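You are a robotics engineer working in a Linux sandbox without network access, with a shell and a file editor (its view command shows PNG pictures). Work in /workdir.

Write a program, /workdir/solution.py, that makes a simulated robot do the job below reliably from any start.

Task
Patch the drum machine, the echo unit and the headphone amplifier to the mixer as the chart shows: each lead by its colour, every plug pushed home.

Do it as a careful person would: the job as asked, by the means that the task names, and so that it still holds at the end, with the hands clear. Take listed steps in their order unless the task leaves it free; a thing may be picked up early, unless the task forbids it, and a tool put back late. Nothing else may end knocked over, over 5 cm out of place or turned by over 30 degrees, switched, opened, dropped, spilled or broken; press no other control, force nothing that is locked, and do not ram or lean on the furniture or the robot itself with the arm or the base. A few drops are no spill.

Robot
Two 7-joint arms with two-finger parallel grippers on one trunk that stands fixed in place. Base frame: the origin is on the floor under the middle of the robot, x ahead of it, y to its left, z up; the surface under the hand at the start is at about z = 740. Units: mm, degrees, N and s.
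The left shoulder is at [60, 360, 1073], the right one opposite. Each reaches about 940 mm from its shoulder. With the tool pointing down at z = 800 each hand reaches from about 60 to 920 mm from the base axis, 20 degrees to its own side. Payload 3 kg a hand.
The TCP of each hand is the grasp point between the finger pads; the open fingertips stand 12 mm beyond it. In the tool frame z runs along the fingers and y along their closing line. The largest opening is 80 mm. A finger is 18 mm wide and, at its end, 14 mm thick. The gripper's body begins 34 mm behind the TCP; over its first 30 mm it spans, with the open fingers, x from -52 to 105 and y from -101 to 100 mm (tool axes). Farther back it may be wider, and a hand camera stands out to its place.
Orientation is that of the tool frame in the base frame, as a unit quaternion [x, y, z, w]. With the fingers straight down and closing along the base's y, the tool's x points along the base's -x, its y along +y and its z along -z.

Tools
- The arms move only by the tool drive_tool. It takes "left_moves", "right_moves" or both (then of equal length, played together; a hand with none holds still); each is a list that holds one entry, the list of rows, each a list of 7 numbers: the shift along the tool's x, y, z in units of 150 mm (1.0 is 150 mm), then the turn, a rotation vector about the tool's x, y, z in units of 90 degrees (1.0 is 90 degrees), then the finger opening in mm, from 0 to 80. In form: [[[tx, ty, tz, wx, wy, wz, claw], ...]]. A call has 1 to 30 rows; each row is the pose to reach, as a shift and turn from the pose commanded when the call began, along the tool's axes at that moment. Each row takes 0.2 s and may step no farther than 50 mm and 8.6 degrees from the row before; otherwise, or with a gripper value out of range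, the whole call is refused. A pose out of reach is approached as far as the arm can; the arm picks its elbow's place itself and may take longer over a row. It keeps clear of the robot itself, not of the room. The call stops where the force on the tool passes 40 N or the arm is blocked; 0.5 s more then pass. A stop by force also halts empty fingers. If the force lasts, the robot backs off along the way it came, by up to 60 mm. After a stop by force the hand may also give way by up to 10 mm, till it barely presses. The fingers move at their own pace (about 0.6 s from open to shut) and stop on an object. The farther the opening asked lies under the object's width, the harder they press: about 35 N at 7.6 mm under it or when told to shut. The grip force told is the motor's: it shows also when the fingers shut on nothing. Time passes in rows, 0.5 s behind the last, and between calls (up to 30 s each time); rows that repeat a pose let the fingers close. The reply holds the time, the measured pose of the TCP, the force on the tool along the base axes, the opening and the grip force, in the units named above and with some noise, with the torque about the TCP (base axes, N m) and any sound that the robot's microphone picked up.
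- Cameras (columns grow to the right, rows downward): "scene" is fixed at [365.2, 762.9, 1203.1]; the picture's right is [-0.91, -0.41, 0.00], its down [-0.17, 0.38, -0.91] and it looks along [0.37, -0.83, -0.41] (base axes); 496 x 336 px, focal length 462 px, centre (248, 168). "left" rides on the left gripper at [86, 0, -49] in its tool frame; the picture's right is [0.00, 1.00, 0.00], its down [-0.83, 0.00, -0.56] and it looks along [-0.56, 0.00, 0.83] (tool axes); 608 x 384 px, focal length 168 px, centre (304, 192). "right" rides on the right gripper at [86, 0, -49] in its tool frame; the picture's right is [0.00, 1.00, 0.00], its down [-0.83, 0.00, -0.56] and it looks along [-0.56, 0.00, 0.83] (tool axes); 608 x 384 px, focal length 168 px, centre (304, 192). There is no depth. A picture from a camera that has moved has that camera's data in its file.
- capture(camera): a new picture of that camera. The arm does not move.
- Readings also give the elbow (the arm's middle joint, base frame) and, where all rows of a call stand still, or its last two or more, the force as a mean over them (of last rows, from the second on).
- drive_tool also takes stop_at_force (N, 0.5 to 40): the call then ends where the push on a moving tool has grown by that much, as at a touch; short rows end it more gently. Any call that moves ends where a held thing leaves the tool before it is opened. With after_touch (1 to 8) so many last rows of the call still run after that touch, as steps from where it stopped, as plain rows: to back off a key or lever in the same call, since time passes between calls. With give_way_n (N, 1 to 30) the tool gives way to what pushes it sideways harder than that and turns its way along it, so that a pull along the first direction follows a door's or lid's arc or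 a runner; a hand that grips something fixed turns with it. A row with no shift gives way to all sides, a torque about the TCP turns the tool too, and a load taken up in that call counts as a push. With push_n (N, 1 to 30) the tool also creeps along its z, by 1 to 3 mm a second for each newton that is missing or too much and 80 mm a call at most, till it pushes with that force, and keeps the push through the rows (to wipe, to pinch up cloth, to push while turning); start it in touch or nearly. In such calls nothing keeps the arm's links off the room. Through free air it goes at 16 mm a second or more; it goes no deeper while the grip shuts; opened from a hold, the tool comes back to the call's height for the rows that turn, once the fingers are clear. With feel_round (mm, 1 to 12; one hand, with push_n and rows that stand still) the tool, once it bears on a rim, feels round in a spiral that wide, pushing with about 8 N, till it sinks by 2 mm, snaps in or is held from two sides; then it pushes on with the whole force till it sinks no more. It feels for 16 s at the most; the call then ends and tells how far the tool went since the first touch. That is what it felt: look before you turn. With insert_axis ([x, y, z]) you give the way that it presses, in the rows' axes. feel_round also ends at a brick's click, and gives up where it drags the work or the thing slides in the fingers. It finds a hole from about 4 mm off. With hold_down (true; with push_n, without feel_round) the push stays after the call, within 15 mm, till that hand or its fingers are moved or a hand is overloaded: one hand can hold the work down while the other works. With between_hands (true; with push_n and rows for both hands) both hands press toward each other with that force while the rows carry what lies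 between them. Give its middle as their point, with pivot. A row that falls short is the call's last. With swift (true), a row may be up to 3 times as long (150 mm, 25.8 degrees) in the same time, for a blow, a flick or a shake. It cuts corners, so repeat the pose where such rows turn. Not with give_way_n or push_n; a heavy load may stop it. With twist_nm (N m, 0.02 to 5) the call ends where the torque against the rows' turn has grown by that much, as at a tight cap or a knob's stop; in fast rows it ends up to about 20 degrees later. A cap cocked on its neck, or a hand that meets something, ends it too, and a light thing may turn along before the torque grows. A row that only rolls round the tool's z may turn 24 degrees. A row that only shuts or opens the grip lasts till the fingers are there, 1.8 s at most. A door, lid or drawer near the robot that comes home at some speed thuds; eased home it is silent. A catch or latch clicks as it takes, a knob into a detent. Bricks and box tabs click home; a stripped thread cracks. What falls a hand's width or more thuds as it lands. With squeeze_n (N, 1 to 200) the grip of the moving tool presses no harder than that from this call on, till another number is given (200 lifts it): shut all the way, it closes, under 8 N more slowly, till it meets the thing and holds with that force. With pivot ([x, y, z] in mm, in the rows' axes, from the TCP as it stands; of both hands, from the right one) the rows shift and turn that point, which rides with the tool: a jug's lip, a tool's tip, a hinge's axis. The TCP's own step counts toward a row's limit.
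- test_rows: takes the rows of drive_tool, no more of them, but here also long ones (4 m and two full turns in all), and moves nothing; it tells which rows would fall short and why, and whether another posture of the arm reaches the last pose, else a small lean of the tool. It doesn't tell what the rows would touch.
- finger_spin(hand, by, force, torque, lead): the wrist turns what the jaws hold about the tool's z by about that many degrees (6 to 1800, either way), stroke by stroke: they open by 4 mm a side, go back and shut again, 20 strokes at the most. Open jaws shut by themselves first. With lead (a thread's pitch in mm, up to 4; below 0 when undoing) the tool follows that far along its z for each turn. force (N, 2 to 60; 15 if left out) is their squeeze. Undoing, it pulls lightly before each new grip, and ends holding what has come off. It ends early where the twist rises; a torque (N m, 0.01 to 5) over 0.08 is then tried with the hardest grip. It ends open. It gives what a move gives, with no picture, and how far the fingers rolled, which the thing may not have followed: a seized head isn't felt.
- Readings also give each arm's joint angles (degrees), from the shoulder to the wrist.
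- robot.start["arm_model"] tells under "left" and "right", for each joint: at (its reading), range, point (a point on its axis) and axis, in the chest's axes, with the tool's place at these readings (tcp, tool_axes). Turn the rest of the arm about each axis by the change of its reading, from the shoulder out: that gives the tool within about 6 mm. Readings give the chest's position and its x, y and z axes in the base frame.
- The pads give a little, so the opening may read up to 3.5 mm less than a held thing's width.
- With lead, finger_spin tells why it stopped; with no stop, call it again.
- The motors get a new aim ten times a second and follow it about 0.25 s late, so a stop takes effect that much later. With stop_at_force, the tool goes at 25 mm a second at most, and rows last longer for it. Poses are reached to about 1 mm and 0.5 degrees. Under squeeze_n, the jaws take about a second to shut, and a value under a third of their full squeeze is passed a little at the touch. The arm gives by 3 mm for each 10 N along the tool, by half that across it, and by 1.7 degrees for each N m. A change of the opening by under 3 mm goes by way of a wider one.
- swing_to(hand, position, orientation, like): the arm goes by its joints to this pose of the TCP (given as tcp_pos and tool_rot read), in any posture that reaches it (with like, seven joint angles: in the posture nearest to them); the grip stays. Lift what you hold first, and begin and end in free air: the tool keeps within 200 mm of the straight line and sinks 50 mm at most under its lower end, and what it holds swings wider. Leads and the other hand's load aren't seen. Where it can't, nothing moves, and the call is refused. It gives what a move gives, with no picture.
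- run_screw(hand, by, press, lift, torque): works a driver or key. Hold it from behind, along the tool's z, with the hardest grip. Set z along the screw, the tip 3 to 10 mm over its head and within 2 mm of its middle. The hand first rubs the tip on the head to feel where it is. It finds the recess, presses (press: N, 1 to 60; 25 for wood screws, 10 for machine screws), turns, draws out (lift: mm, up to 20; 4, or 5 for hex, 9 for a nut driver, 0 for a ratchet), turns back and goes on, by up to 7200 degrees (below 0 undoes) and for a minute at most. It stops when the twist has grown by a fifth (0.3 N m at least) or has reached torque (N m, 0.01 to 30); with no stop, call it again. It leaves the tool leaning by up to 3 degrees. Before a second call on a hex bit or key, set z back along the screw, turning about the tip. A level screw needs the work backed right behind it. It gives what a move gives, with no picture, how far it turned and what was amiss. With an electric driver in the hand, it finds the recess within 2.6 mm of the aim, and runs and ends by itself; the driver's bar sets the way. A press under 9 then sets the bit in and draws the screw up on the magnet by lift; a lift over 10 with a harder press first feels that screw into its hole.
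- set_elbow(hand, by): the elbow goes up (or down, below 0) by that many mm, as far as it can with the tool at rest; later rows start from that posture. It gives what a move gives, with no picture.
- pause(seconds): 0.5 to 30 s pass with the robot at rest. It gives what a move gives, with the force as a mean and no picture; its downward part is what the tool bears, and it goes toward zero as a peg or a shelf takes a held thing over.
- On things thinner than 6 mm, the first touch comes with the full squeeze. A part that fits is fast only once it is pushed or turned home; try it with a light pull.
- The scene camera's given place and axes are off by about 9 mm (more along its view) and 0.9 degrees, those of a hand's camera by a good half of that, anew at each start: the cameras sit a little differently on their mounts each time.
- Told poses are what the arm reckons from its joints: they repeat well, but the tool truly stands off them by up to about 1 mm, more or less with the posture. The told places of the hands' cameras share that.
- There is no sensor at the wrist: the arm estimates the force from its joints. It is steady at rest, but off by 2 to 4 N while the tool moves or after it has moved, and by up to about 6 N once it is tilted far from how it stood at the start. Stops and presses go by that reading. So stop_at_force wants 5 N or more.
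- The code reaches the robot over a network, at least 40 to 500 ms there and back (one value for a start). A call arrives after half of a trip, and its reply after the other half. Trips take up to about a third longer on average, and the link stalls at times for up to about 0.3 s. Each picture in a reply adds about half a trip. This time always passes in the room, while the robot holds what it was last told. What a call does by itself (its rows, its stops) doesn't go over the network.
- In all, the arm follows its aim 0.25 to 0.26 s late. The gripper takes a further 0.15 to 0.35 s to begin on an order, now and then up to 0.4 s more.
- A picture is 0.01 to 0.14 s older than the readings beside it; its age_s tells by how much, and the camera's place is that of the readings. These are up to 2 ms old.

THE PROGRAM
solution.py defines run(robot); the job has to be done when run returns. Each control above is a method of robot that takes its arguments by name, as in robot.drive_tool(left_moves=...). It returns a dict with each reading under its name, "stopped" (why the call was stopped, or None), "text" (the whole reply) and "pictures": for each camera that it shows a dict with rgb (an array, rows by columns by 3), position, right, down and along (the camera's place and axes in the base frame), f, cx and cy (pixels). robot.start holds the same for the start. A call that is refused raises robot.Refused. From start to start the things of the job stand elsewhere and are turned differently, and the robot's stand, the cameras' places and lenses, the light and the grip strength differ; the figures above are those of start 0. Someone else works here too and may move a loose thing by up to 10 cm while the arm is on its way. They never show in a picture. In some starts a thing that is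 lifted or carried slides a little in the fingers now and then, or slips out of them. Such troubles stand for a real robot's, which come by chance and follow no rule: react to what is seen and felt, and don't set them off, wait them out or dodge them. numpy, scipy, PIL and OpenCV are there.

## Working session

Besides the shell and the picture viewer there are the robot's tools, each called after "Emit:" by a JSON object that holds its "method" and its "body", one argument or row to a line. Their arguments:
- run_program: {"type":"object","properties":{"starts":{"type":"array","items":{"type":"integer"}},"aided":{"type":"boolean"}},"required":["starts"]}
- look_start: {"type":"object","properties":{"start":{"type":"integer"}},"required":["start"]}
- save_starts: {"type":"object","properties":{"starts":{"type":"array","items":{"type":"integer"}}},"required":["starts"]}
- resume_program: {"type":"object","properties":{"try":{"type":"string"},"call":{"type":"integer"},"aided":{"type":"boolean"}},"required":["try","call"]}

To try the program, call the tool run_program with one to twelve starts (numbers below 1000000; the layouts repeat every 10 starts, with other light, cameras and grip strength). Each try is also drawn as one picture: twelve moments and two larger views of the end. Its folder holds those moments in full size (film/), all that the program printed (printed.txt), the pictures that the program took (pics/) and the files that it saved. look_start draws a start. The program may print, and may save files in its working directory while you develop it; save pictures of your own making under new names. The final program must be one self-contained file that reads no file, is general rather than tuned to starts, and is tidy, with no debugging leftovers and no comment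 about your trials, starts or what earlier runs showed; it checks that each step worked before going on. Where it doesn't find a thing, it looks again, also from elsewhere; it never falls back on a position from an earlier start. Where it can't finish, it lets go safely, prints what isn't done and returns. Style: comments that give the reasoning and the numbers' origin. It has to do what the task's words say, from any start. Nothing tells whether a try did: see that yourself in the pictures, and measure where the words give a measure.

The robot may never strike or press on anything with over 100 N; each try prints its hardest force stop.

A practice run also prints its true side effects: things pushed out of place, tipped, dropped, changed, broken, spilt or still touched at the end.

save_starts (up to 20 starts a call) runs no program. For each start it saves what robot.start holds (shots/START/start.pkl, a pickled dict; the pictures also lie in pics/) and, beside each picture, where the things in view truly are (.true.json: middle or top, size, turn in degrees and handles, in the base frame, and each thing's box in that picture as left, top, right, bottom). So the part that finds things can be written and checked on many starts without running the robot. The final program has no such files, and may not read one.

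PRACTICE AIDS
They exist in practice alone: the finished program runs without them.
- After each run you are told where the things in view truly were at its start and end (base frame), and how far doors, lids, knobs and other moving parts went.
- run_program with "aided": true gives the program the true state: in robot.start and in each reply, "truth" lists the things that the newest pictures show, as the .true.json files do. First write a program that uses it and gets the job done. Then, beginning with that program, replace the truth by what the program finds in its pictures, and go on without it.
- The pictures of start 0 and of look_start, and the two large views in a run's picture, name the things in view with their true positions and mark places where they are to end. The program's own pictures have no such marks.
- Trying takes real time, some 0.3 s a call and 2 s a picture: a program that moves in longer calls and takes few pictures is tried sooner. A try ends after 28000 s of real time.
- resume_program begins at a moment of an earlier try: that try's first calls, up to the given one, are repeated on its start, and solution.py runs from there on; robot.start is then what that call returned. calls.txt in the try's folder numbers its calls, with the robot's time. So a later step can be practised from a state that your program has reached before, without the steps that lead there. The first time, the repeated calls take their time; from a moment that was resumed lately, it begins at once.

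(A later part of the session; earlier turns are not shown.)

```bash
cd /workdir && sed -n 250,292p src/g_job.py && cat src/f_grasp.py src/d_room.py
```

```text
            raise Trouble(f"the fingers did not shut on the {colour} barrel alone")
        self.mark("taken", hand)
        tcp, axes = arms.pose(hand)
        arms.move(hand, tcp + 20 * UP, step=10)
        return Plug(grasp.held.middle + (grasp.tcp - tcp) @ axes * [1, 0, 1], grasp.held.axis)

    # ------------------------------------------------------------ turning it in the hand

    def retake(self, hand, plug):
        """Take the barrel from behind, as for plugging in, while the other hand holds the pin."""
        arms, helper = self.arms, OTHER[hand]
        tcp, axes = plug.at(BARREL - HOLD), from_behind(hand)
        arms.opening[hand] = 28.0
        arms.move(hand, *within_reach(hand, tcp + 40 * axes[:, 0] - 35 * axes[:, 2], axes))
        self.mark("behind", hand, helper)
        arms.move(hand, tcp, axes, step=10)
        arms.settle(hand, tcp, axes)
        if not on_barrel(arms.grip(hand, 0)):
            arms.grip(hand, 28)
            raise Trouble("the plug was not taken from the other hand")
        arms.grip(helper, 30)
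        self.mark("retaken", hand, helper)
        tcp, axes = arms.pose(helper)
        arms.move(helper, tcp - 50 * axes[:, 2], step=20)
        arms.move(helper, tcp - 150 * axes[:, 2])

    def regrip(self, hand, held, place):
        """A plug from the desk lies across the fingers. The other hand holds its pin while this one
        comes again from behind. The pin is turned a quarter in between, so that each hand's closing
        centres it in one direction."""
        arms, helper, side = self.arms, OTHER[hand], SIDE[hand]
        yaw, plug = HANDING * side, Plug(place, handing_axis(hand))
        slant = np.degrees(np.arctan2(held.axis[0], held.axis[2]))
        # The helper's camera keeps to the side where the first hand's camera is not.
        if slant < 0:
            showing, holding = tool(yaw, -90 - TIP_UP - slant), tool(yaw, 90 - TIP_UP)
        else:
            showing, holding = tool(yaw + 180, 90 + TIP_UP - slant), tool(yaw + 180, TIP_UP - 90)
        turned = tool(yaw, 90 - TIP_UP) @ turn(UP, -90 * side)
        shown = place - showing @ held.middle
        here, now = arms.pose(hand)
        # The cable stays behind the boxes until it hangs free.
        behind = self.room.back() + 45


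# ---------------------------------------------------------------- choosing a grasp

class Grasp:
    """A pose of the hand about a plug. held is the plug in the tool's axes once the fingers have shut."""

    def __init__(self, plug, yaw, pitch, roll, spare):
        self.plug, self.axes = plug, tool(bearing(plug.axis) + yaw, pitch, roll)
        self.opening = 22.0 + 30 * abs(np.sin(np.radians(yaw)))
        # The pads go as deep over the barrel as the desk allows, with some to spare.
        self.tcp = plug.middle - 3.0 * self.axes[:, 2]
        self.tcp[2] = max(self.tcp[2], DESK + spare - (finger_points(self.opening) @ self.axes[2]).min())
        across = self.axes[:, 1] * [1, 1, 0]
        self.tcp += across * (self.axes[:, 1] @ (plug.middle - self.tcp)) / (across @ across)
        # The plug turns into line with the closing fingers; they stay 2 mm behind the barrel's face.
        line = np.cross(self.axes[:, 1], unit(np.cross(plug.axis, across)))
        axis = unit(line @ self.axes) * np.sign(line @ plug.axis)
        tips = np.array([[-9.0, 0, 12], [9, 0, 12]])
        ahead = ((tips - (plug.middle - self.tcp) @ self.axes) @ axis).max()
        self.tcp -= self.axes @ axis * max(ahead - BARREL + 2, 0)
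        self.held = Plug((plug.middle - self.tcp) @ self.axes * [1, 0, 1], axis)
        # How far the pads reach past the barrel's axis.
        self.bite = ((tips - self.held.middle) @ [-axis[2], 0, axis[0]] * np.sign(axis[0])).max()


def choose_grasp(room, hand, plug, clutter=None, spare=1.5):
    """The least awkward grasp that is in reach and clear of the room, with its cost; or None."""
    tilt = np.degrees(np.arcsin(-plug.axis[2]))
    options = []
    for turned, twist, lean, roll in itertools.product(
            (0, 180), (0, 8, -8, 16, -16, 24, -24), range(-40, 41, 10), (0, 4, -4, 8, -8)):
        # The hand leans back over the cable by at most 45 degrees, or the cable meets the palm. With the
        # camera over the pin it has to lean, to leave room for the second hand.
        back, least = tilt + lean, 12 if turned else -5
        if least <= back <= 45:
            cost = (twist / 12) ** 2 + ((back - least - 8) / 22) ** 2 + (lean / 40) ** 2 + (roll / 5) ** 2 + turned / 150
            options.append((cost, turned + twist, lean if turned else -lean, roll))
    best = None
    for cost, yaw, pitch, roll in sorted(options):
        if best and cost > best[0]:
            break
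        grasp = Grasp(plug, yaw, pitch, roll, spare)
        if grasp.bite < min(2.5, 5.6 - spare) or not in_reach(hand, grasp.tcp, grasp.axes):
            continue
        gap = arm_gap(room, hand, grasp.tcp, grasp.axes, grasp.opening)
        if gap > 4:
            cost += max(12 - gap, 0) / 4 + (6 * clutter(grasp.tcp, grasp.axes, grasp.opening) if clutter else 0)
            if not best or cost < best[0]:
                best = (cost, grasp)
    return best


def clutter_measure(views, boxes, colour):
    """A measure, 0 to 1, of how much of other leads lies where the fingers come down and close."""
    others = [np.max([m for name, m in colour_maps(v).items() if name != colour], 0) for v in views]
    corner, step = np.array([500.0, -800.0, DESK + 4]), 2.0
    points = corner + step * grid(np.arange(250), np.arange(800), [0])[:, :, 0]
    leads = ramp(agreed(seen_in(views, boxes, None, others, points)), 0.3, 0.8)

    def measure(tcp, axes, opening, width=9.0):
        ys = np.arange(9, opening / 2 + 16, 2)
        spots = tcp + grid(np.linspace(-width, width, 5), np.append(ys, -ys), [12]).reshape(-1, 3) @ axes.T
        found = np.sort(ndimage.map_coordinates(leads, ((spots - corner) / step)[:, :2].T, order=1))
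        return found[-len(found) // 6:].mean()
    return measure


def crowded(views, boxes, colour, plug):
    """Whether close views show another lead where the fingers close. The plug's own shadow passes for black."""
    for other in set(LEAD_COLOURS) - {colour}:
        outs = np.arange(11.5 if other == "black" else 8.5, 24, 2)
        spots = plug.at(np.linspace(-9, 9, 4))[:, None] + np.multiply.outer([*outs, *-outs], unit(np.cross(UP, plug.axis)))
        spots[..., 2] = DESK + 3
        shown = agreed(seen_in(views, boxes, None, [colour_maps(v)[other] for v in views], spots), 0.01)
        if np.sort(shown, 0)[-2:].mean(0).max() > 0.5:
            return True
    return False


def finger_pose(tips, axes, height):
    """The pose with the shut fingertips over a place, and their lowest corner at that height."""
    tcp = tips - 12 * axes[:, 2]
    return np.array([*tcp[:2], height - (finger_points(0) @ axes[2]).min()]), axes


def choose_stroke(room, hand, plugs):
    """A sideways stroke of the shut fingers that brings a plug to where it can be gripped, as a list of poses."""
    def stroke(point, push, way, height):
        # The fingers slant no more than they must to reach, with the camera on their upper side.
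        for yaw in bearing(push) + np.array([0, 180]):
            poses = []
            for tips in point + np.multiply.outer(np.linspace(-19, way - 19, 4), push):
                slants = (finger_pose(tips, tool(yaw, pitch), height) for pitch in range(0, 43, 6))
                poses += itertools.islice((pose for pose in slants if in_reach(hand, *pose)
                                           and arm_gap(room, hand, pose[0] + 5 * UP, pose[1], 0) > 4), 1)
            if len(poses) == 4:
                return poses
        return None

    def at_barrel(angles, along):
        for way, angle, plug in itertools.product((25, 50, 75, 100), angles, plugs):
            push = heading(bearing(plug.axis) + angle)
            found = stroke(plug.at(along), push, way + 10, plug.middle[2] - 4)
            if found and choose_grasp(room, hand, Plug(plug.middle + (way - 8) * push, plug.axis)):
                return found
        return None

    def at_cable():
        # The plug follows its cable. That is thin, so the fingertips brush the desk.
        for along, way, plug in itertools.product((-50, -80, -115, -150), (110, 80, 50), plugs):
            push = unit(np.cross(UP, plug.axis))
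            push *= np.sign(push[0] * (room.back() + 70 - plug.middle[0]))
            found = stroke(plug.at(along) - 5 * push, push, way, DESK - 3)
            if found:
                return found
        return None

    return at_barrel((90, -90), -4) or at_cable() or at_barrel((135, -135, 180), 22)


# ---------------------------------------------------------------- the chart and the desk's edge

class Chart:
    """The sheet on its stand: the middle of its lower edge, and its turn."""
    SIZE, LEAN = (420.0, 310.0), 27.0

    def __init__(self, foot, yaw):
        self.foot, self.yaw = np.array(foot, float), yaw

    def distance(self, points):
        """From the wedge of sheet and stand; below 0 inside it."""
        q = (np.asarray(points, float) - self.foot) @ turn(UP, self.yaw)
        tilted = q @ turn([0, 1, 0], self.LEAN)
        d = np.stack([-tilted[..., 0], np.abs(q[..., 1]) - self.SIZE[0] / 2, tilted[..., 2] - self.SIZE[1]], -1)
        return np.linalg.norm(np.maximum(d, 0), axis=-1) + np.minimum(d.max(-1), 0)


def find_chart(views, boxes):
    """The sheet's lower edge is where the wood ends in all views of the desk's level."""
    xs, ys = np.arange(800.0, 1100, 2), np.arange(-500.0, 500, 2)
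    papers = []
    for view in views:
        rgb = view.rgb / view.white
        paper = ramp(np.linalg.norm(hue(rgb), axis=-1), 0.25, 0.15) * ramp(view.grey, 60, 90)
        papers.append(cv2.morphologyEx(paper.astype(np.float32), cv2.MORPH_CLOSE, np.ones((5, 5))))
    paper = agreed(seen_in(views, boxes, None, papers, grid(xs, ys, [DESK + 2])[:, :, 0]), 0.2)
    best = (0.0, None)
    half = int(Chart.SIZE[0] / 4)
    for yaw in np.arange(-25.0, 25.1, 1.0):
        shear = -np.tan(np.radians(yaw))
        square = ndimage.affine_transform(paper, [[1, shear], [0, 1]], offset=(-shear * len(ys) / 2, 0), order=1)
        edge = ndimage.correlate1d(square, [-1, -1, -1, 1, 1, 1], axis=0) / 3
        merit = ndimage.uniform_filter1d(edge, int(2 * half * np.cos(np.radians(yaw))), axis=1)
        i, j = np.unravel_index(merit.argmax(), merit.shape)
        if merit[i, j] > best[0]:
            best = (merit[i, j], Chart([xs[i] - 1 + shear * ys[j], ys[j], DESK], yaw))
    return best[1] if best[0] > 0.3 else None


def find_desk_edge(views, boxes):
    """The x of the desk's front edge: the step in brightness that lies at the same place in all views."""
    front = min(box.middle[0] for box in boxes.values()) - BOX_DEPTH / 2
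    xs = np.arange(front - 120, front + 30)
    points = grid(xs, np.arange(-450.0, 450, 10), [DESK])[:, :, 0]
    rows = seen_in(views, boxes, None, [np.log(v.grey + 10) for v in views], points)
    steps = np.clip(rows[:, 4:] - rows[:, :-4], -0.4, 0.4)
    return xs[2 + agreed(np.moveaxis(steps, 1, 2).reshape(-1, len(xs) - 4), 20).argmax()]


class Room:
    """What the hands have to keep clear of."""

    def __init__(self, boxes, chart, edge):
        self.boxes, self.chart, self.edge = boxes, chart, edge
        self.plugged = {}  # (box, label): colour

    def jack(self, key):
        return self.boxes[key[0]].jack(key[1])

    def back(self):
        """The x of the hindmost corner of any box."""
        return max(box.corners()[:, 0].max() for box in self.boxes.values())

    def clearance(self, points):
        """From the chart, the casings, their knobs and the plugs that stand in them."""
        gaps = [self.chart.distance(points)]
        for box in self.boxes.values():
            # Knobs and keys stand 14 mm high on the front third of each panel.
            knobs = np.linalg.norm(np.maximum(np.abs(box.local(points) - [-45, 0, 0]) - [23, box.half[1], 15], 0), axis=-1)
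            gaps += [box.distance(points), knobs]
        for key in self.plugged:
            d = points - self.jack(key)
            gaps.append(np.linalg.norm(d - np.clip(d[..., 2:], 0, 2 * BARREL + RELIEF) * UP, axis=-1) - BARREL_RADIUS)
        return np.min(gaps, 0)

    def track(self, box, views):
        """A box is loose: put it where its open jacks show now. It stays unless another pose explains more of them."""
        labels = [label for label in box.panel["jacks"] if (box.name, label) not in self.plugged]
        holes = [centre_jack(view, hole, 3.0) for view in views
                 for hole in find_jacks(view, box.middle[2], box.middle, (170, 230))
                 if panel_name(view, hole, hole - heading(box.yaw)) == box.name]
        holes = np.array([hole for hole in holes if hole is not None]).reshape(-1, 3)

        def explained(pose):
            gaps = {label: np.linalg.norm(holes - pose.jack(label), axis=1) for label in labels}
            return {label: holes[gap.argmin()] for label, gap in gaps.items() if (gap < 6).any()}

        poses = [box] + [Box(box.name, hole - turn(UP, yaw) @ [*box.panel["jacks"][label], 0], yaw)
                         for hole in holes for label in labels for yaw in box.yaw + np.arange(-30, 31, 6)]
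        best = max(poses, key=lambda pose: len(explained(pose)) - np.linalg.norm(pose.middle - box.middle) / 200
                   - abs(pose.yaw - box.yaw) / 100)
        if len(explained(best)) > 1:
            best = fit_box(box.name, explained(best))
        box.middle, box.yaw = best.middle, best.yaw
```

```bash
cd /workdir && cat src/c_leads.py && cat z_dev.py mkres.py build.sh exp.py
```

```text
# ---------------------------------------------------------------- the leads in the pictures

# Colours as they show when the jacks' metal collars are made neutral.
LEAD_COLOURS = {
    "red": (160, 40, 36), "orange": (180, 92, 24), "yellow": (185, 155, 24), "green": (36, 112, 52),
    "blue": (44, 76, 150), "purple": (92, 48, 128), "pink": (200, 116, 148), "black": (50, 49, 48)}
ROOM_COLOURS = {
    "wood": (145, 108, 70), "glossy wood": (150, 126, 106), "mixer": (84, 90, 102), "echo unit": (30, 104, 100),
    "wall": (150, 154, 118)}

# A plug along its axis, from the barrel's middle toward the pin (mm).
BARREL, BARREL_RADIUS, PIN, RELIEF = 12.5, 5.9, 15.0, 10.0
LYING = DESK + 6.0


class Plug:
    def __init__(self, middle, axis, score=1.0):
        self.middle, self.axis, self.score = np.array(middle, float), unit(axis), score

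    def at(self, along):
        return self.middle + np.multiply.outer(along, self.axis)


def hue(rgb):
    """Colour without brightness; the offset keeps the grain of dark pixels down."""
    logs = np.log(np.asarray(rgb, np.float32) + 12.0)
    return logs - logs.mean(-1, keepdims=True)


def pixel_rays(view):
    if "rays" not in view.cache:
        rows, columns = view.rgb.shape[:2]
        view.cache["rays"] = view.ray(grid(np.arange(rows), np.arange(columns))[..., ::-1]).astype(np.float32)
    return view.cache["rays"]


def sight_range(view, boxes):
    """For each pixel, how far it can see before the view's own hand or a box is in the way."""
    if "range" not in view.cache:
        far = np.full(view.rgb.shape[:2], 2000.0, np.float32)
        for box in boxes.values():
            rays, eye = pixel_rays(view) @ turn(UP, box.yaw).astype(np.float32), box.local(view.eye)
            with np.errstate(divide="ignore", invalid="ignore"):
                planes = [(np.float32(b - eye)) / rays for b in ([*-box.half - 1, -60], [*box.half + 1, 1])]
            enter, leave = np.minimum(*planes).max(-1), np.maximum(*planes).min(-1)
            far = np.where((enter < leave) & (enter > 0), np.minimum(far, enter), far)
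        gap = view.opening / 2
        parts = [grid([-24, 24], [-108, 108], [-33, -45])]
        for s in (-1, 1):
            parts.append(grid([-11, 11], [s * (gap - 1), s * (gap + 16)], [-12, 14]))
            parts.append(np.concatenate([grid([-12, 12], [s * (gap + 2), s * (gap + 18)], [-10]),
                                         grid([-14, 14], [s * (gap + 8), s * (gap + 30)], [-38])]))
        for part in parts:
            outline = view.project(view.tcp + part.reshape(-1, 3) @ view.tool.T)
            cv2.fillConvexPoly(far, cv2.convexHull(outline.round().astype(np.int32)), 0.0)
        far[[0, 1, -2, -1]] = far[:, [0, 1, -2, -1]] = 0
        view.cache["range"] = far
    return view.cache["range"]


def ramp(value, zero, one):
    return np.clip((value - zero) / (one - zero), 0, 1)


def colour_maps(view):
    """For each lead, a picture of the share of each pixel that it covers."""
    if "colours" not in view.cache:
        rgb = cv2.GaussianBlur(view.rgb / view.white, (0, 0), 0.6) + 1
        hues = hue(rgb)
        fits = {n: np.exp(-((hues - hue(c)) ** 2).sum(-1) / (2 * 0.13 ** 2))
                for n, c in {**LEAD_COLOURS, **ROOM_COLOURS}.items()}
        total = sum(fits.values()) + 1e-3
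        woody = (fits["wood"] > 0.35).astype(np.float32)
        wood = np.array(ROOM_COLOURS["wood"], np.float32)
        if woody.sum() > 2000:
            wood = unit(np.median(rgb[woody > 0], 0)) * np.linalg.norm(wood)
        # Light and exposure vary, so brightness is judged against the wood close by.
        woody = np.maximum(woody, fits["glossy wood"] > 0.7)
        wood_near = cv2.blur(woody, (35, 35))
        relative = rgb * (wood_near[..., None] + 1e-3) / (cv2.blur(rgb * woody[..., None], (35, 35)) + 1e-3 * wood)
        red, blue = relative[..., 0], relative[..., 2]
        dim = ramp(red, 1.05, 0.9)
        tone, saturation, _ = cv2.split(cv2.cvtColor(rgb, cv2.COLOR_RGB2HSV))
        shine = ramp(saturation, 0.22, 0.32) * ramp(relative.max(-1), 1.05, 1.25)
        maps = {}
        for name, colour in LEAD_COLOURS.items():
            # On the desk a pixel is a blend of lead and wood, each in unknown shade, and lies in their plane.
            parts = rgb @ np.linalg.pinv(np.array([colour, wood])).astype(np.float32)
            share = parts[..., 0] / np.maximum(parts.sum(-1), 1e-3)
            astray = rgb @ unit(np.cross(colour, wood)) / (np.linalg.norm(rgb, axis=-1) + 30)
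            blend = ramp(share, 0.08, 0.9) * ramp(share, 1.9, 1.5)
            # Some blends share a hue: purple with pink, blue with black, orange with shaded wood. Brightness differs.
            if name == "black":
                blend = ramp(red, 0.88, 0.45) * ramp(share, -0.25, 0.35) * ramp(blue, 1.7, 1.4)
            elif name in ("orange", "yellow"):
                blend *= np.maximum(ramp(red, 0.8, 1.0), ramp(share, 0.6, 0.9))
            elif name == "pink":
                blend *= ramp(red, 0.8, 0.95)
            elif name != "red":
                blend *= dim * (ramp(blue, 0.95, 1.2) if name == "blue" else 1)
            blend *= ramp(np.abs(astray) - 0.05 * np.clip(share, 0, 1), 0.04, 0.01)
            if name not in ("black", "orange"):
                # A facet that mirrors a lamp pales, but keeps its place on the colour wheel. Orange shares the wood's.
                own = cv2.cvtColor(np.float32([[colour]]), cv2.COLOR_RGB2HSV)[0, 0, 0]
                blend = np.maximum(blend, shine * ramp(np.abs((tone - own + 180) % 360 - 180), 14, 7))
            elsewhere = 0 if name == "black" else fits[name] / total
            maps[name] = np.where(wood_near > 0.2, blend, elsewhere).astype(np.float32)
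        view.cache["colours"] = maps
    return view.cache["colours"]


def range_for(view, boxes, colour):
    """As sight_range, but black does not show against the casings at all."""
    far = sight_range(view, boxes)
    return np.where(far < 1999, 0, far).astype(np.float32) if colour == "black" else far


def seen_in(views, boxes, colour, images, points):
    """The images' values at points of the room, one row for each view; NaN where it cannot see."""
    rows = []
    for view, image in zip(views, images):
        clear = view.sample(range_for(view, boxes, colour), points) > np.linalg.norm(points - view.eye, axis=-1) - 2
        rows.append(np.where(clear, view.sample(image, points), np.nan))
    return np.array(rows)


def agreed(rows, doubt=0.5):
    """The mean over the views that see a point, drawn toward zero where they are few."""
    return np.nansum(rows, 0) / (np.isfinite(rows).sum(0) + doubt)


def plug_outline(eye, rays, middle, axis):
    """How far (mm) each ray passes outside a plug's coloured parts, and where along the plug."""
    cos = rays @ axis
    sin = np.sqrt(np.maximum(1 - cos ** 2, 0.01))
    across = np.abs(np.cross(axis, rays) @ (middle - eye)) / sin
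    along = (cos * (rays @ (middle - eye)) - axis @ (middle - eye)) / sin ** 2
    outside = []
    for start, end, radius in ((-BARREL, BARREL, BARREL_RADIUS), (-BARREL - RELIEF, 0, 3.2), (-45, 0, 2.0)):
        cap = np.sqrt(np.maximum(radius ** 2 - across ** 2, 0)) * np.abs(cos)
        outside.append(np.maximum(across - radius, np.maximum(start - along, along - end) * sin - cap))
    return np.min(outside, 0), along


def fit_plug(views, boxes, colour, plug, lying=False):
    """Lay a plug's outline over the colour in all views. Its score is 1 for a full match."""
    for _ in range(2):
        patches = []
        for view in views:
            distance = np.linalg.norm(plug.middle - view.eye)
            if distance > 420 or not view.sees(plug.middle):
                continue
            u, v = view.project(plug.middle).round().astype(int)
            half, step = int(50 * view.f / distance) + 4, 1 + int(110 / distance)
            window = np.s_[max(v - half, 0):v + half:step, max(u - half, 0):u + half:step]
            rays = pixel_rays(view)[window].reshape(-1, 3)
            outside, along = plug_outline(view.eye, rays, plug.middle, plug.axis)
            near = (outside < 6) & (along > -34)
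            near |= plug_outline(view.eye, rays, plug.at(BARREL), plug.axis)[0] < 2
            use = near & (range_for(view, boxes, colour)[window].ravel() > distance - 8)
            if (use & (outside < 0)).sum() > 0.5 * (near & (outside < 0)).sum() + 4:
                shown = colour_maps(view)[colour][window].ravel()[use]
                patches.append((view.eye, rays[use], shown, 0.6 * distance / view.f))
        if len(patches) < 2:
            return Plug(plug.middle, plug.axis, 0.0)
        side = unit(np.cross(UP, plug.axis) + [1e-3, 0, 0])

        def pose(x, old=plug, side=side):
            if lying:
                return np.array([*old.middle[:2] + x[:2], LYING]), heading(bearing(old.axis) + 3 * x[2])
            return old.middle + x[:3], unit(old.axis + (x[3] * side + x[4] * np.cross(old.axis, side)) / 20)

        def drawn(x, patches=patches):
            return np.concatenate([0.5 - 0.5 * np.tanh(plug_outline(eye, rays, *pose(x))[0] / (2 * blur))
                                   for eye, rays, _, blur in patches])

        shown = np.concatenate([patch[2] for patch in patches])
        x = least_squares(lambda x: np.append(drawn(x) - shown, 0.03 * x), np.zeros(3 if lying else 5),
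                          max_nfev=12, xtol=1e-2, ftol=1e-3).x
        plug = Plug(*pose(x), 1 - ((drawn(x) - shown) ** 2).sum() / (drawn(x) ** 2).sum())
    return plug


def guess_plug(views, boxes, colour, near, lying):
    """The plug's rough pose, by trying a few marks of its shape in many places and directions."""
    step, half = 1.5, 48
    corner = near - half
    room = corner + step * grid(*[np.arange(2 * half / step + 1)] * 3)
    if lying:
        corner[2], room = LYING, room[:, :, :1] * [1, 1, 0] + LYING * UP
    shown = agreed(seen_in(views, boxes, colour, [colour_maps(v)[colour] for v in views], room))
    # along, across, weight: the colour fills the barrel, runs on as the cable, and ends at the pin.
    marks = np.array([(a, b, 1.0) for a in (-10, -3, 3, 10) for b in (-3.5, 3.5)]
                     + [(a, 0, 1.5) for a in (-17, -24, -31)] + [(a, b, -1.0) for a in (19, 25) for b in (-3, 3)]
                     + [(a, b, -0.7) for a in (-8, 0, 8) for b in (-10, 10)]
                     + [(a, b, -0.7) for a in (-19, -27) for b in (-7, 7)])
    tilts = np.radians([0] if lying else [0, -25, 25, -50, 50, -75])
    axes = np.array([heading(a) * np.cos(t) + UP * np.sin(t) for t in tilts for a in range(0, 360, 10)])
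    spots = marks[:, :1] * axes[:, None] + marks[:, 1:2] * unit(np.cross(UP, axes))[:, None]
    shifts = np.arange(-10, 11, 2.5)
    middles = near + grid(shifts, shifts, [LYING - near[2]] if lying else shifts[::2]).reshape(-1, 3)
    cells = ((middles[:, None, None] + spots - corner) / step).round().astype(int)
    merit = shown[tuple(np.moveaxis(cells, -1, 0))] @ marks[:, 2] - 0.8 * np.abs(axes[:, 2])
    i, j = np.unravel_index(merit.argmax(), merit.shape)
    return Plug(middles[i], axes[j])


def find_plugs(views, boxes, colour, low, high, most=3):
    """The plugs of a colour in the room between the corners low and high, best first."""
    # A barrel shows as a patch three times as thick as the cable.
    thick = [cv2.distanceTransform((colour_maps(v)[colour] > 0.45).astype(np.uint8), cv2.DIST_L2, 3) / v.f
             for v in views]
    points = grid(*[np.arange(a, b + 1, step) for a, b, step in zip(low, high, (3.0, 3.0, 5.0))]).reshape(-1, 3)
    radii = seen_in(views, boxes, colour, thick, points) * [np.linalg.norm(points - v.eye, axis=1) for v in views]
    merit = agreed(ramp(radii, 2.5, 6.0) * ramp(radii, 16, 11), 1.0)
    plugs = []
    for _ in range(most):
        if merit.max() < 0.15:
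            break
        near = points[merit.argmax()]
        plug = fit_plug(views, boxes, colour, guess_plug(views, boxes, colour, near, False))
        if near[2] < LYING + 18:
            # Height and tilt show less well than the rest, and most plugs lie flat on the desk.
            flat = fit_plug(views, boxes, colour, guess_plug(views, boxes, colour, near, True), True)
            if flat.score > plug.score - 0.025 or plug.middle[2] < LYING - 1:
                plug = flat
        merit[np.linalg.norm(points - near, axis=1) < 30] = 0
        if plug.score > 0.7 and all(np.linalg.norm(plug.middle - p.middle) > 20 for p in plugs):
            plugs.append(plug)
    return sorted(plugs, key=lambda p: -p.score)


# ======== development hooks
import pickle, time, traceback
np.set_printoptions(precision=1, suppress=True, linewidth=200)
N = [0]
_print = print
def print(*a):
    with open("log.txt", "a") as f: _print(*a, file=f)
_look = Arms.look
def dump(name, obj):
    pickle.dump(obj, open(name, "wb"))
def vstate(v):
    return dict(rgb=v.rgb.astype(np.uint8), f=v.f, centre=v.centre, told_eye=v.told_eye, told_axes=v.told_axes, hand=v.hand, tcp=v.tcp,
                tool=v.tool, opening=v.opening, white=v.white, eye=v.eye, axes=v.axes)
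def look(self, hand, tag=""):
    v = _look(self, hand); N[0] += 1
    import sys
    tag = tag or sys._getframe(1).f_code.co_name.strip("<>")
    v.truth = self.told.get("truth"); v.name = f"v{N[0]:03d}_{hand[0]}_{tag}"
    dump(v.name + ".pkl", dict(vstate(v), truth=v.truth, told={k: x for k, x in self.told.items() if k not in ("pictures", "arm_model", "truth", "text")}))
    return v
Arms.look = look
def scene(self, tag):
    p = self.arms.call("capture", camera="scene")["pictures"]["scene"]
    cv2.imwrite(f"s{N[0]:03d}_{tag}.png", np.asarray(p["rgb"])[..., ::-1])
def mark(self, tag, *hands, **more):
    T = f"t={self.arms.told['t']:.0f} c={CALLS[0]}"
    if tag == "plans":
        print("  plugs", *[f"{p.middle} b{bearing(p.axis):.0f} z{p.axis[2]:.2f} s{p.score:.2f};" for p in more["plugs"]], "plans", *[f"{c:.1f} {g.tcp} {lean_and_yaw('left', g.axes, 0).round()};" for c, g in more["plans"]], T)
        return
    if tag == "note":
        return print("  note", *hands)
    if tag == "push":
        r = more["reply"]; h = hands[0]
        print("  push", self.arms.pose(h)[0] - more["hole"] - HOLD * UP, r[h + "_ft_force"], "stop" if r["stopped"] else "", "SNAP" if "snap" in str(r.get("heard")) else "", T)
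        return
    if tag == "rubbed": print("  rubbed", T)
    if tag in MARKS:
        for h in hands:
            v = self.arms.look(h, tag)
            near = [t for t in (v.truth or []) if "jack plug" in t["name"] and np.linalg.norm(np.array(t["centre"]) - v.tcp) < 35]
            print(f"  [{v.name} {T} w={self.arms.width(h):.1f} F={self.arms.told[h + '_ft_force']} M={self.arms.told[h + '_wrist_torque']} q3={self.arms.joints(h)[2]}]", *[((np.array(t["centre"]) - v.tcp) @ v.tool, t["yaw"], t["tilt"]) for t in near])
    if tag in SCENES:
        scene(self, tag)
CALLS = [0]
_call = Arms.call
def call(self, control, **a):
    reply = _call(self, control, **a)
    CALLS[0] += 1
    if reply.get("heard") and "snap" not in reply["heard"]: print("  !", reply["heard"], reply["t"], CALLS[0])
    if control == "swing_to": print("  swing", a["hand"], np.array(self.joints(a["hand"])), reply["stopped"])
    return reply
Arms.call = call
_plug_one = Job.plug_one
def plug_one(self, colour, wide):
    print(f"== {colour} {self.open_ends(colour)[0][1]} wide={wide} t={self.arms.told['t']:.0f} c={CALLS[0]} v={N[0]}")
    dump(f"state{CALLS[0]:04d}.pkl", state(self))
    return _plug_one(self, colour, wide)
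Job.plug_one = plug_one
def state(job):
    r = job.room
    return dict(boxes={n: (b.middle.tolist(), float(b.yaw)) for n, b in r.boxes.items()}, chart=(r.chart.foot.tolist(), float(r.chart.yaw)), edge=float(r.edge), plugged=dict(r.plugged),
                mounts={h: m.tolist() for h, m in job.arms.mounts.items()}, whites={h: m.tolist() for h, m in job.arms.whites.items()}, opening={h: float(o) for h, o in job.arms.opening.items()})
def restore(job, d):
    job.room = Room({n: Box(n, *p) for n, p in d["boxes"].items()}, Chart(*d["chart"]), d["edge"]); job.room.plugged = d["plugged"]
    job.arms.mounts = {h: np.array(m) for h, m in d["mounts"].items()}; job.arms.whites = {h: np.array(m, np.float32) for h, m in d["whites"].items()}; job.arms.opening = d["opening"]
for _n in ("free_lead", "rake", "aim", "lay_down"):
    def _w(self, *a, _f=getattr(Job, _n), _n=_n):
        print("  " + _n, *[x.name if isinstance(x, Box) else [p[0] for p in x[::3]] if isinstance(x, list) else x[:, 2] if getattr(x, "shape", 0) == (3, 3) else x for x in a])
        return _f(self, *a)
    setattr(Job, _n, _w)
Job.mark = mark
def saveroom(job):
    r = job.room
    dump("room.pkl", dict(boxes={n: (b.middle, b.yaw) for n, b in r.boxes.items()}, chart=(r.chart.foot, r.chart.yaw), edge=r.edge, mounts=job.arms.mounts, whites=job.arms.whites))
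_track = Room.track
def track(self, box, views):
    old = np.append(box.middle, box.yaw); _track(self, box, views); d = np.append(box.middle, box.yaw) - old
    if np.abs(d).max() > 2.5: print("  track", box.name, d)
Room.track = track
MARKS = "trouble lifted".split(); SCENES = "trouble".split()
_survey = Job.survey
def survey(self, shift):
    _survey(self, shift); saveroom(self)
Job.survey = survey
_run = run
def run(robot):
    try:
        _run(robot)
    finally:
        _print(open("log.txt").read().splitlines()[-1][:100])
# mkres.py run call 'code' -> exp.py that restores that state and runs code
import sys,pickle,glob
d=pickle.load(open(glob.glob(f'runs/{sys.argv[1]}*')[0]+f'/state{int(sys.argv[2]):04d}.pkl','rb'))
open('exp.py','w').write(f'''def run(robot):
    job = Job(robot); restore(job, {d!r}); saveroom(job); CALLS[0] = {int(sys.argv[2])}
'''+''.join('    '+l+'\n' for l in sys.argv[3].split('\n')))
#!/bin/bash
cd /workdir
if [ "$1" = dev ]; then cat src/*.py z_dev.py exp.py > solution.py; else cat src/*.py | grep -v 'self\.mark(' > solution.py; fi
python -m py_compile solution.py && wc -l solution.py
def run(robot):
    job = Job(robot); restore(job, {'boxes': {'mixer': ([639.7195715454221, -102.70808675851822, 790.4138237101953], -0.022940110013010283), 'drum machine': ([648.9074401579751, 120.86928790136051, 786.2867066441596], 0.9225189346464192), 'echo unit': ([646.8821768163723, -289.6759670291896, 785.2087356692043], 1.7760407989818694), 'headphone amp': ([652.2059186375674, -390.02015131896104, 785.2796785574108], 5.093566761459449)}, 'chart': ([931.8540181663083, -122.0, 740.0], -8.0), 'edge': 540.7195715454221, 'plugged': {}, 'mounts': {'left': [-5.927002232658258, -1.071824444545757, 0.2894624114882152, -0.038840362811285764, -0.21871954213709502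, -0.35747762200385297], 'right': [-1.9918512256955476, -3.1692417569793094, 5.801238159803083, 0.3576807600009228, -0.6039719088038845, -0.20160166709561844]}, 'whites': {'left': [0.9895046353340149, 0.9910949468612671, 1.0192497968673706], 'right': [0.9893157482147217, 0.9951893091201782, 1.0159584283828735]}, 'opening': {'left': 80.0, 'right': 80.0}, 'landings': {}}); saveroom(job); CALLS[0] = 25
    global MARKS, SCENES
    MARKS="trouble behind retaken".split(); SCENES="trouble hover left behind retaken".split()
    for c in "yellow", "black":
        try:
            job.plug_one(c, False)
        except Trouble as t:
            print(t); job.mark("trouble", *HANDS); job.recover(c)
        job.park(*HANDS)
    print("done")
```

```bash
cd /workdir && cat src/b_boxes.py dev.py tr.py seg.py t24.py
```

```text
# ---------------------------------------------------------------- the four boxes

# Panels as measured in rectified pictures, from the panel's middle: u toward the back, v to the left.
# tint is the panel's colour as a share of the colour of its jacks' collars.
BOX_DEPTH = 136.0
PANELS = {
    "drum machine": dict(width=166.0, height=45.0, tint=(1.10, 1.10, 0.95), jacks={
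        "KICK": (45.0, -16.3), "HAT": (45.0, -58.3), "SNARE": (2.0, -16.3), "TOM": (2.0, -58.3)}),
    "mixer": dict(width=238.0, height=50.5, tint=(0.50, 0.53, 0.58), jacks={
        "CH 1": (45.0, 96.8), "CH 3": (45.0, 51.8), "SEND": (45.0, -43.5), "LEFT": (45.0, -91.5),
        "CH 2": (2.0, 96.8), "CH 4": (2.0, 51.8), "RETURN": (2.0, -43.5), "RIGHT": (2.0, -91.5)}),
    "echo unit": dict(width=78.0, height=45.0, tint=(0.22, 0.66, 0.63), jacks={
        "IN": (45.0, 0.0), "OUT": (2.0, 0.0)}),
    "headphone amp": dict(width=86.0, height=45.0, tint=(0.22, 0.22, 0.23), jacks={
        "LEFT": (45.0, 0.0), "RIGHT": (2.0, 0.0)}),
}
ROW_GAP = 43.0


class Box:
    def __init__(self, name, middle, yaw):
        self.name, self.middle, self.yaw = name, np.array(middle, float), yaw
        self.panel = PANELS[name]
        self.half = np.array([BOX_DEPTH, self.panel["width"]]) / 2

    def place(self, u, v, w=0.0):
        """A point of the panel's frame in the room."""
        return self.middle + turn(UP, self.yaw) @ [u, v, w]

    def local(self, points):
        return (np.asarray(points, float) - self.middle) @ turn(UP, self.yaw)

    def jack(self, label):
        return self.place(*self.panel["jacks"][label])

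    def distance(self, points):
        """From the casing; below 0 inside it."""
        q = self.local(points)
        d = np.concatenate([np.abs(q[..., :2]) - self.half, q[..., 2:]], -1)
        return np.linalg.norm(np.maximum(d, 0), axis=-1) + np.minimum(d.max(-1), 0)

    def corners(self, grow=0.0):
        low = DESK - self.middle[2]
        return np.array([self.place(a * (self.half[0] + grow), b * (self.half[1] + grow), w)
                         for a in (-1, 1) for b in (-1, 1) for w in (low, grow)])


def jack_likeness(top_view, step):
    """A jack is a dark 5 mm hole in an evenly bright 14 mm collar; lettering is not even all round."""
    smooth = cv2.GaussianBlur(top_view, (0, 0), 0.7 / step)
    around = [ndimage.shift(smooth, 4.7 / step * heading(a)[:2], order=1, mode="nearest") for a in range(0, 360, 30)]
    low, high = np.min(around, 0), np.max(around, 0)
    return (low - smooth - 0.5 * (high - low)) / (high + 20.0)


def find_jacks(view, z, middle, reach, step=1.0):
    """Jacks on the level z within reach (x, y) of middle."""
    points = grid(np.arange(-reach[0], reach[0], step), np.arange(-reach[1], reach[1], step), [0.0])[:, :, 0]
    points = points + [middle[0], middle[1], z]
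    score = jack_likeness(view.sample(view.grey, points), step)
    return points[(score > 0.04) & (score == ndimage.maximum_filter(score, int(9 / step)))]


def centre_jack(view, guess, reach=5.0):
    """The hole's middle on the level of guess, to a tenth of a millimetre or two, or None."""
    step = 0.25
    span = np.arange(-reach - 5, reach + 5.01, step)
    points = grid(span, span, [0.0])[:, :, 0] + guess
    if not view.sees(points[::len(span) - 1, ::len(span) - 1]).all():
        return None
    radius = np.linalg.norm(grid(*[np.arange(-5, 5.01, step)] * 2), axis=-1)
    pattern = cv2.GaussianBlur((radius > 2.3).astype(np.float32), (0, 0), 0.8 / step)
    match = cv2.matchTemplate(view.sample(view.grey, points), pattern, cv2.TM_CCOEFF_NORMED,
                              mask=(radius <= 5).astype(np.float32))
    match = np.nan_to_num(match, nan=0.0, posinf=0.0, neginf=0.0)
    peak = np.unravel_index(match.argmax(), match.shape)
    if match[peak] < 0.75 or min(peak) == 0 or max(peak) == len(match) - 1:
        return None
    weight = np.maximum(match - 0.93 * match[peak], 0)
    weight[np.linalg.norm(grid(*[np.arange(len(match))] * 2) - peak, axis=-1) > 6] = 0
    return guess + np.append(np.array(ndimage.center_of_mass(weight)) * step - reach, 0.0)


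def collar_colour(view, jack):
    return np.median(view.sample(view.rgb, [jack + 4.7 * heading(a) for a in range(0, 360, 45)]), 0)


def panel_name(view, back, front):
    """Which box a column of two jacks belongs to, by the panel's colour beside them."""
    side = np.cross(UP, unit(back - front))
    beside = [j + s * side for j in (back, front) for s in (-14, -11, 11, 14)]
    tint = np.median(view.sample(view.rgb, beside), 0) / (collar_colour(view, back) + 1)

    def unlike(name):
        d = np.log(tint + 0.05) - np.log(np.array(PANELS[name]["tint"]) + 0.05)
        return abs(d.mean()) + 2 * d.std()
    name = min(PANELS, key=unlike)
    return name if unlike(name) < 0.7 else None


def fit_box(name, found):
    """The panel's pose that puts its jacks on the places found, {label: point}."""
    model = np.array([complex(*PANELS[name]["jacks"][label]) for label in found])
    seen = np.array([complex(*p[:2]) for p in found.values()])
    spin = np.vdot(model - model.mean(), seen - seen.mean())
    middle = seen.mean() - model.mean() * spin / abs(spin)
    return Box(name, [middle.real, middle.imag, np.mean([p[2] for p in found.values()])], np.degrees(np.angle(spin)))


def boxes_in(view):
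    """Each column of two jacks proposes a pose for its box; it counts if it explains most of that box's jacks."""
    columns = {}
    for back, front in itertools.permutations(find_jacks(view, DESK + 47, view.eye + [90, 0, 0], (190, 330)), 2):
        if abs(np.linalg.norm(back - front) - ROW_GAP) < 5 and abs(bearing(back - front)) < 35:
            columns.setdefault(panel_name(view, back, front), []).append((back, front))
    columns.pop(None, None)
    for name, pairs in columns.items():
        labels, jacks = list(PANELS[name]["jacks"]), np.concatenate(pairs)
        for pair, column in itertools.product(pairs, zip(labels, labels[len(labels) // 2:])):
            found = dict(zip(column, pair))
            for _ in range(3):
                box = fit_box(name, found)
                for label in labels:
                    gaps = np.linalg.norm(jacks - box.jack(label), axis=1)
                    if gaps.min() < 9:
                        found[label] = jacks[gaps.argmin()]
            if len(found) > len(labels) / 2:
                yield box


def find_boxes(views):
    """For each box, the pose on which most views agree."""
    seen = [box for view in views for box in boxes_in(view)]

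    def support(box):
        return sum(max(25 - np.linalg.norm(b.middle - box.middle), 0) for b in seen if b.name == box.name)
    return {box.name: box for box in sorted(seen, key=support)}


def calibrate(views, boxes):
    """Both cameras' mounting errors and colour casts, and the boxes' poses, from the jacks seen from all sides."""
    names = list(boxes)
    x = np.concatenate([np.zeros(12)] + [[*boxes[n].middle, boxes[n].yaw] for n in names])
    # The mounts are off by some 5 mm and half a degree, more along the view.
    spread = np.tile([4.0, 4.0, 8.0, 0.7, 0.7, 0.7], 2)

    def unpack(x):
        for view in views:
            view.remount(x[:6] if view.hand == "left" else x[6:12])
        return {n: Box(n, p[:3], p[3]) for n, p in zip(names, x[12:].reshape(-1, 4))}

    def misfit(x):
        now = unpack(x)
        jacks = {(n, label): now[n].jack(label) for n in names for label in PANELS[n]["jacks"]}
        pixels = [view.project(jacks[key]) - uv for view, key, uv in sights]
        return np.concatenate(pixels + [0.3 * x[:12] / spread])

    for reach, slack in ((14.0, 3.0), (7.0, 1.0), (3.0, 0.3)):
        now, sights = unpack(x), []
        for view, n in itertools.product(views, names):
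            for label in PANELS[n]["jacks"]:
                guess = now[n].jack(label)
                sight = guess - view.eye
                if np.linalg.norm(sight) < 330 and unit(sight)[2] < -0.4:
                    hole = centre_jack(view, guess, reach)
                    if hole is not None:
                        sights.append((view, (n, label), view.project(hole)))
        if len(sights) < 30:
            raise Trouble("too few jacks seen to set up the cameras")
        x = least_squares(misfit, x, loss="cauchy", f_scale=slack, max_nfev=25).x
    error = np.median(np.linalg.norm(misfit(x)[:-12].reshape(-1, 2), axis=1))
    if error > 0.8:
        raise Trouble("the pictures of the jacks do not agree")
    boxes, whites = unpack(x), {}
    if any(abs(box.middle[2] - DESK - box.panel["height"]) > 2.5 for box in boxes.values()):
        raise Trouble("a box was taken for another")
    for hand in HANDS:
        collars = np.array([collar_colour(v, boxes[n].jack(label)) for v, (n, label), _ in sights
                            if v.hand == hand and n != "drum machine"])
        whites[hand] = np.median(collars / collars.mean(1, keepdims=True), 0).astype(np.float32)
    return {"left": x[:6], "right": x[6:12]}, whites, boxes
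import glob,pickle,time
exec(''.join(open(f).read() for f in sorted(glob.glob('src/*.py'))))
np.set_printoptions(precision=2,suppress=True,linewidth=170)
def mkview(d,mount=None):
    h=d['cam']; s=d['state']
    return View(d['pic'],h,np.array(s[h+'_tcp_pos']),Rotation.from_quat(s[h+'_tool_rot']).as_matrix(),s[h+'_grip_width'],np.zeros(6) if mount is None else mount[h])
def loadviews(run,mount=None):
    return [mkview(d,mount) for d in (pickle.load(open(f,'rb')) for f in sorted(glob.glob(f'runs/{run}/snap*.pkl'))) if d['cam']!='scene']
def save(f,rgb): cv2.imwrite(f,np.ascontiguousarray(np.clip(rgb,0,255).astype(np.uint8)[...,::-1]))
def ortho(v,z,x0,x1,y0,y1,s=1.,im=None):
    return v.sample(v.rgb if im is None else im,grid(np.arange(x1,x0,-s),np.arange(y1,y0,-s),[z])[:,:,0])
def survey(s):
    cal=pickle.load(open('cal.pkl','rb'))[s]
    V=loadviews(f'004_start{s}',cal[0])
    for v in V: v.white=cal[2][v.hand]
    return V,{n:Box(n,*p) for n,p in cal[1].items()}
def truths(s):
    import json
    T={}
    for f in glob.glob(f'shots/{s}/pics/*.true.json'):
        for t in json.load(open(f))['things']:
            if 'jack plug' in t['name']: T.setdefault(t['name'].split()[0],set()).add(tuple(t['centre']))
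    return T
def lv(run,pat):
    out=[]
    for f in sorted(glob.glob(glob.glob(f'runs/{run}*')[0]+f'/{pat}*.pkl')):
        d=pickle.load(open(f,'rb')); v=View.__new__(View); v.__dict__.update(d); v.rgb=v.rgb.astype(np.float32); v.grey=v.rgb.mean(2); v.cache={}; v.name=f.split('/')[-1][:-4]; out.append(v)
    return out
def lroom(run):
    d=pickle.load(open(glob.glob(f'runs/{run}*')[0]+'/room.pkl','rb'))
    R=Room({n:Box(n,*p) for n,p in d['boxes'].items()},Chart(*d['chart']),d['edge']); R.mounts=d['mounts']; return R
def sheet(ims,cols,f='v/a.png',scale=1.):
    ims=[cv2.resize(np.ascontiguousarray(i,np.float32),None,fx=scale,fy=scale,interpolation=cv2.INTER_CUBIC if scale>1 else cv2.INTER_AREA) for i in ims]
    ims+=[np.zeros_like(ims[0])]*(-len(ims)%cols)
    save(f,np.concatenate([np.concatenate(ims[i:i+cols],1) for i in range(0,len(ims),cols)],0))
import sys,re,glob,os
# condensed log: one line per plug_one
OK=(['p','S'],['p','S','p'],['S','p'],['p','p','S'])
for d in sorted(glob.glob(f'runs/{sys.argv[1]}*')):
    f=d+'/log.txt' if os.path.exists(d+'/log.txt') else d+'/printed.txt'
    out=[];cur=None
    for l in open(f):
        l=l.rstrip()
        if l.startswith('=='):
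            m=re.match(r'== (\w+) (.*) wide=(\w)\w+ t=(\d+) c=(\d+) v=(\d+)',l); cur=[f'{m[1][:3]}>{m[2]} c{m[5]} v{m[6]}']; out.append(cur)
        elif cur is None: continue
        elif l.startswith('  push'): cur.append('S' if 'SNAP' in l else 'p')
        elif l.startswith(('  rake','  free_lead','  track')): cur.append(l.split()[0])
        elif l.startswith('  !'): cur.append(l.strip()[:40])
        elif not l.startswith(' '): cur.append(l.split(': ',1)[-1][:75])
    print(d, 'clean:',sum(c[1:] in OK for c in out))
    bad=[' '.join(c) for c in out if c[1:] not in OK]
    for b in bad[:int(sys.argv[2]) if len(sys.argv)>2 else 99]: print('   ',b[:200])
# seg.py run fromcall tocall [width]
import sys,glob,re
d=glob.glob(f'runs/{sys.argv[1]}*')[0]; on=False; w=int(sys.argv[4]) if len(sys.argv)>4 else 190
for l in open(d+'/log.txt'):
    m=re.match(r'==.* c=(\d+)',l)
    if m: on=int(sys.argv[2])<=int(m[1])<=int(sys.argv[3])
    if on and not l.startswith('  swing') and '_trouble' not in l: print(re.sub(r' +',' ',l.rstrip())[:w])
exec(open('dev.py').read())
import sys
ims=[]
for a in sys.argv[3:]:
    r,n=a.split(':')
    if n.startswith('s'):
        f=glob.glob(glob.glob(f'runs/{r}*')[0]+f'/{n}*.png')[0]; im=cv2.resize(cv2.imread(f)[...,::-1],(608,384)).astype(np.float32)
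    else: im=lv(r,f'v{int(n):03d}')[0].rgb.copy()
    cv2.putText(im,a,(2,12),0,0.45,(255,255,0),1); ims.append(im)
sheet(ims,int(sys.argv[1]),scale=float(sys.argv[2]))
```

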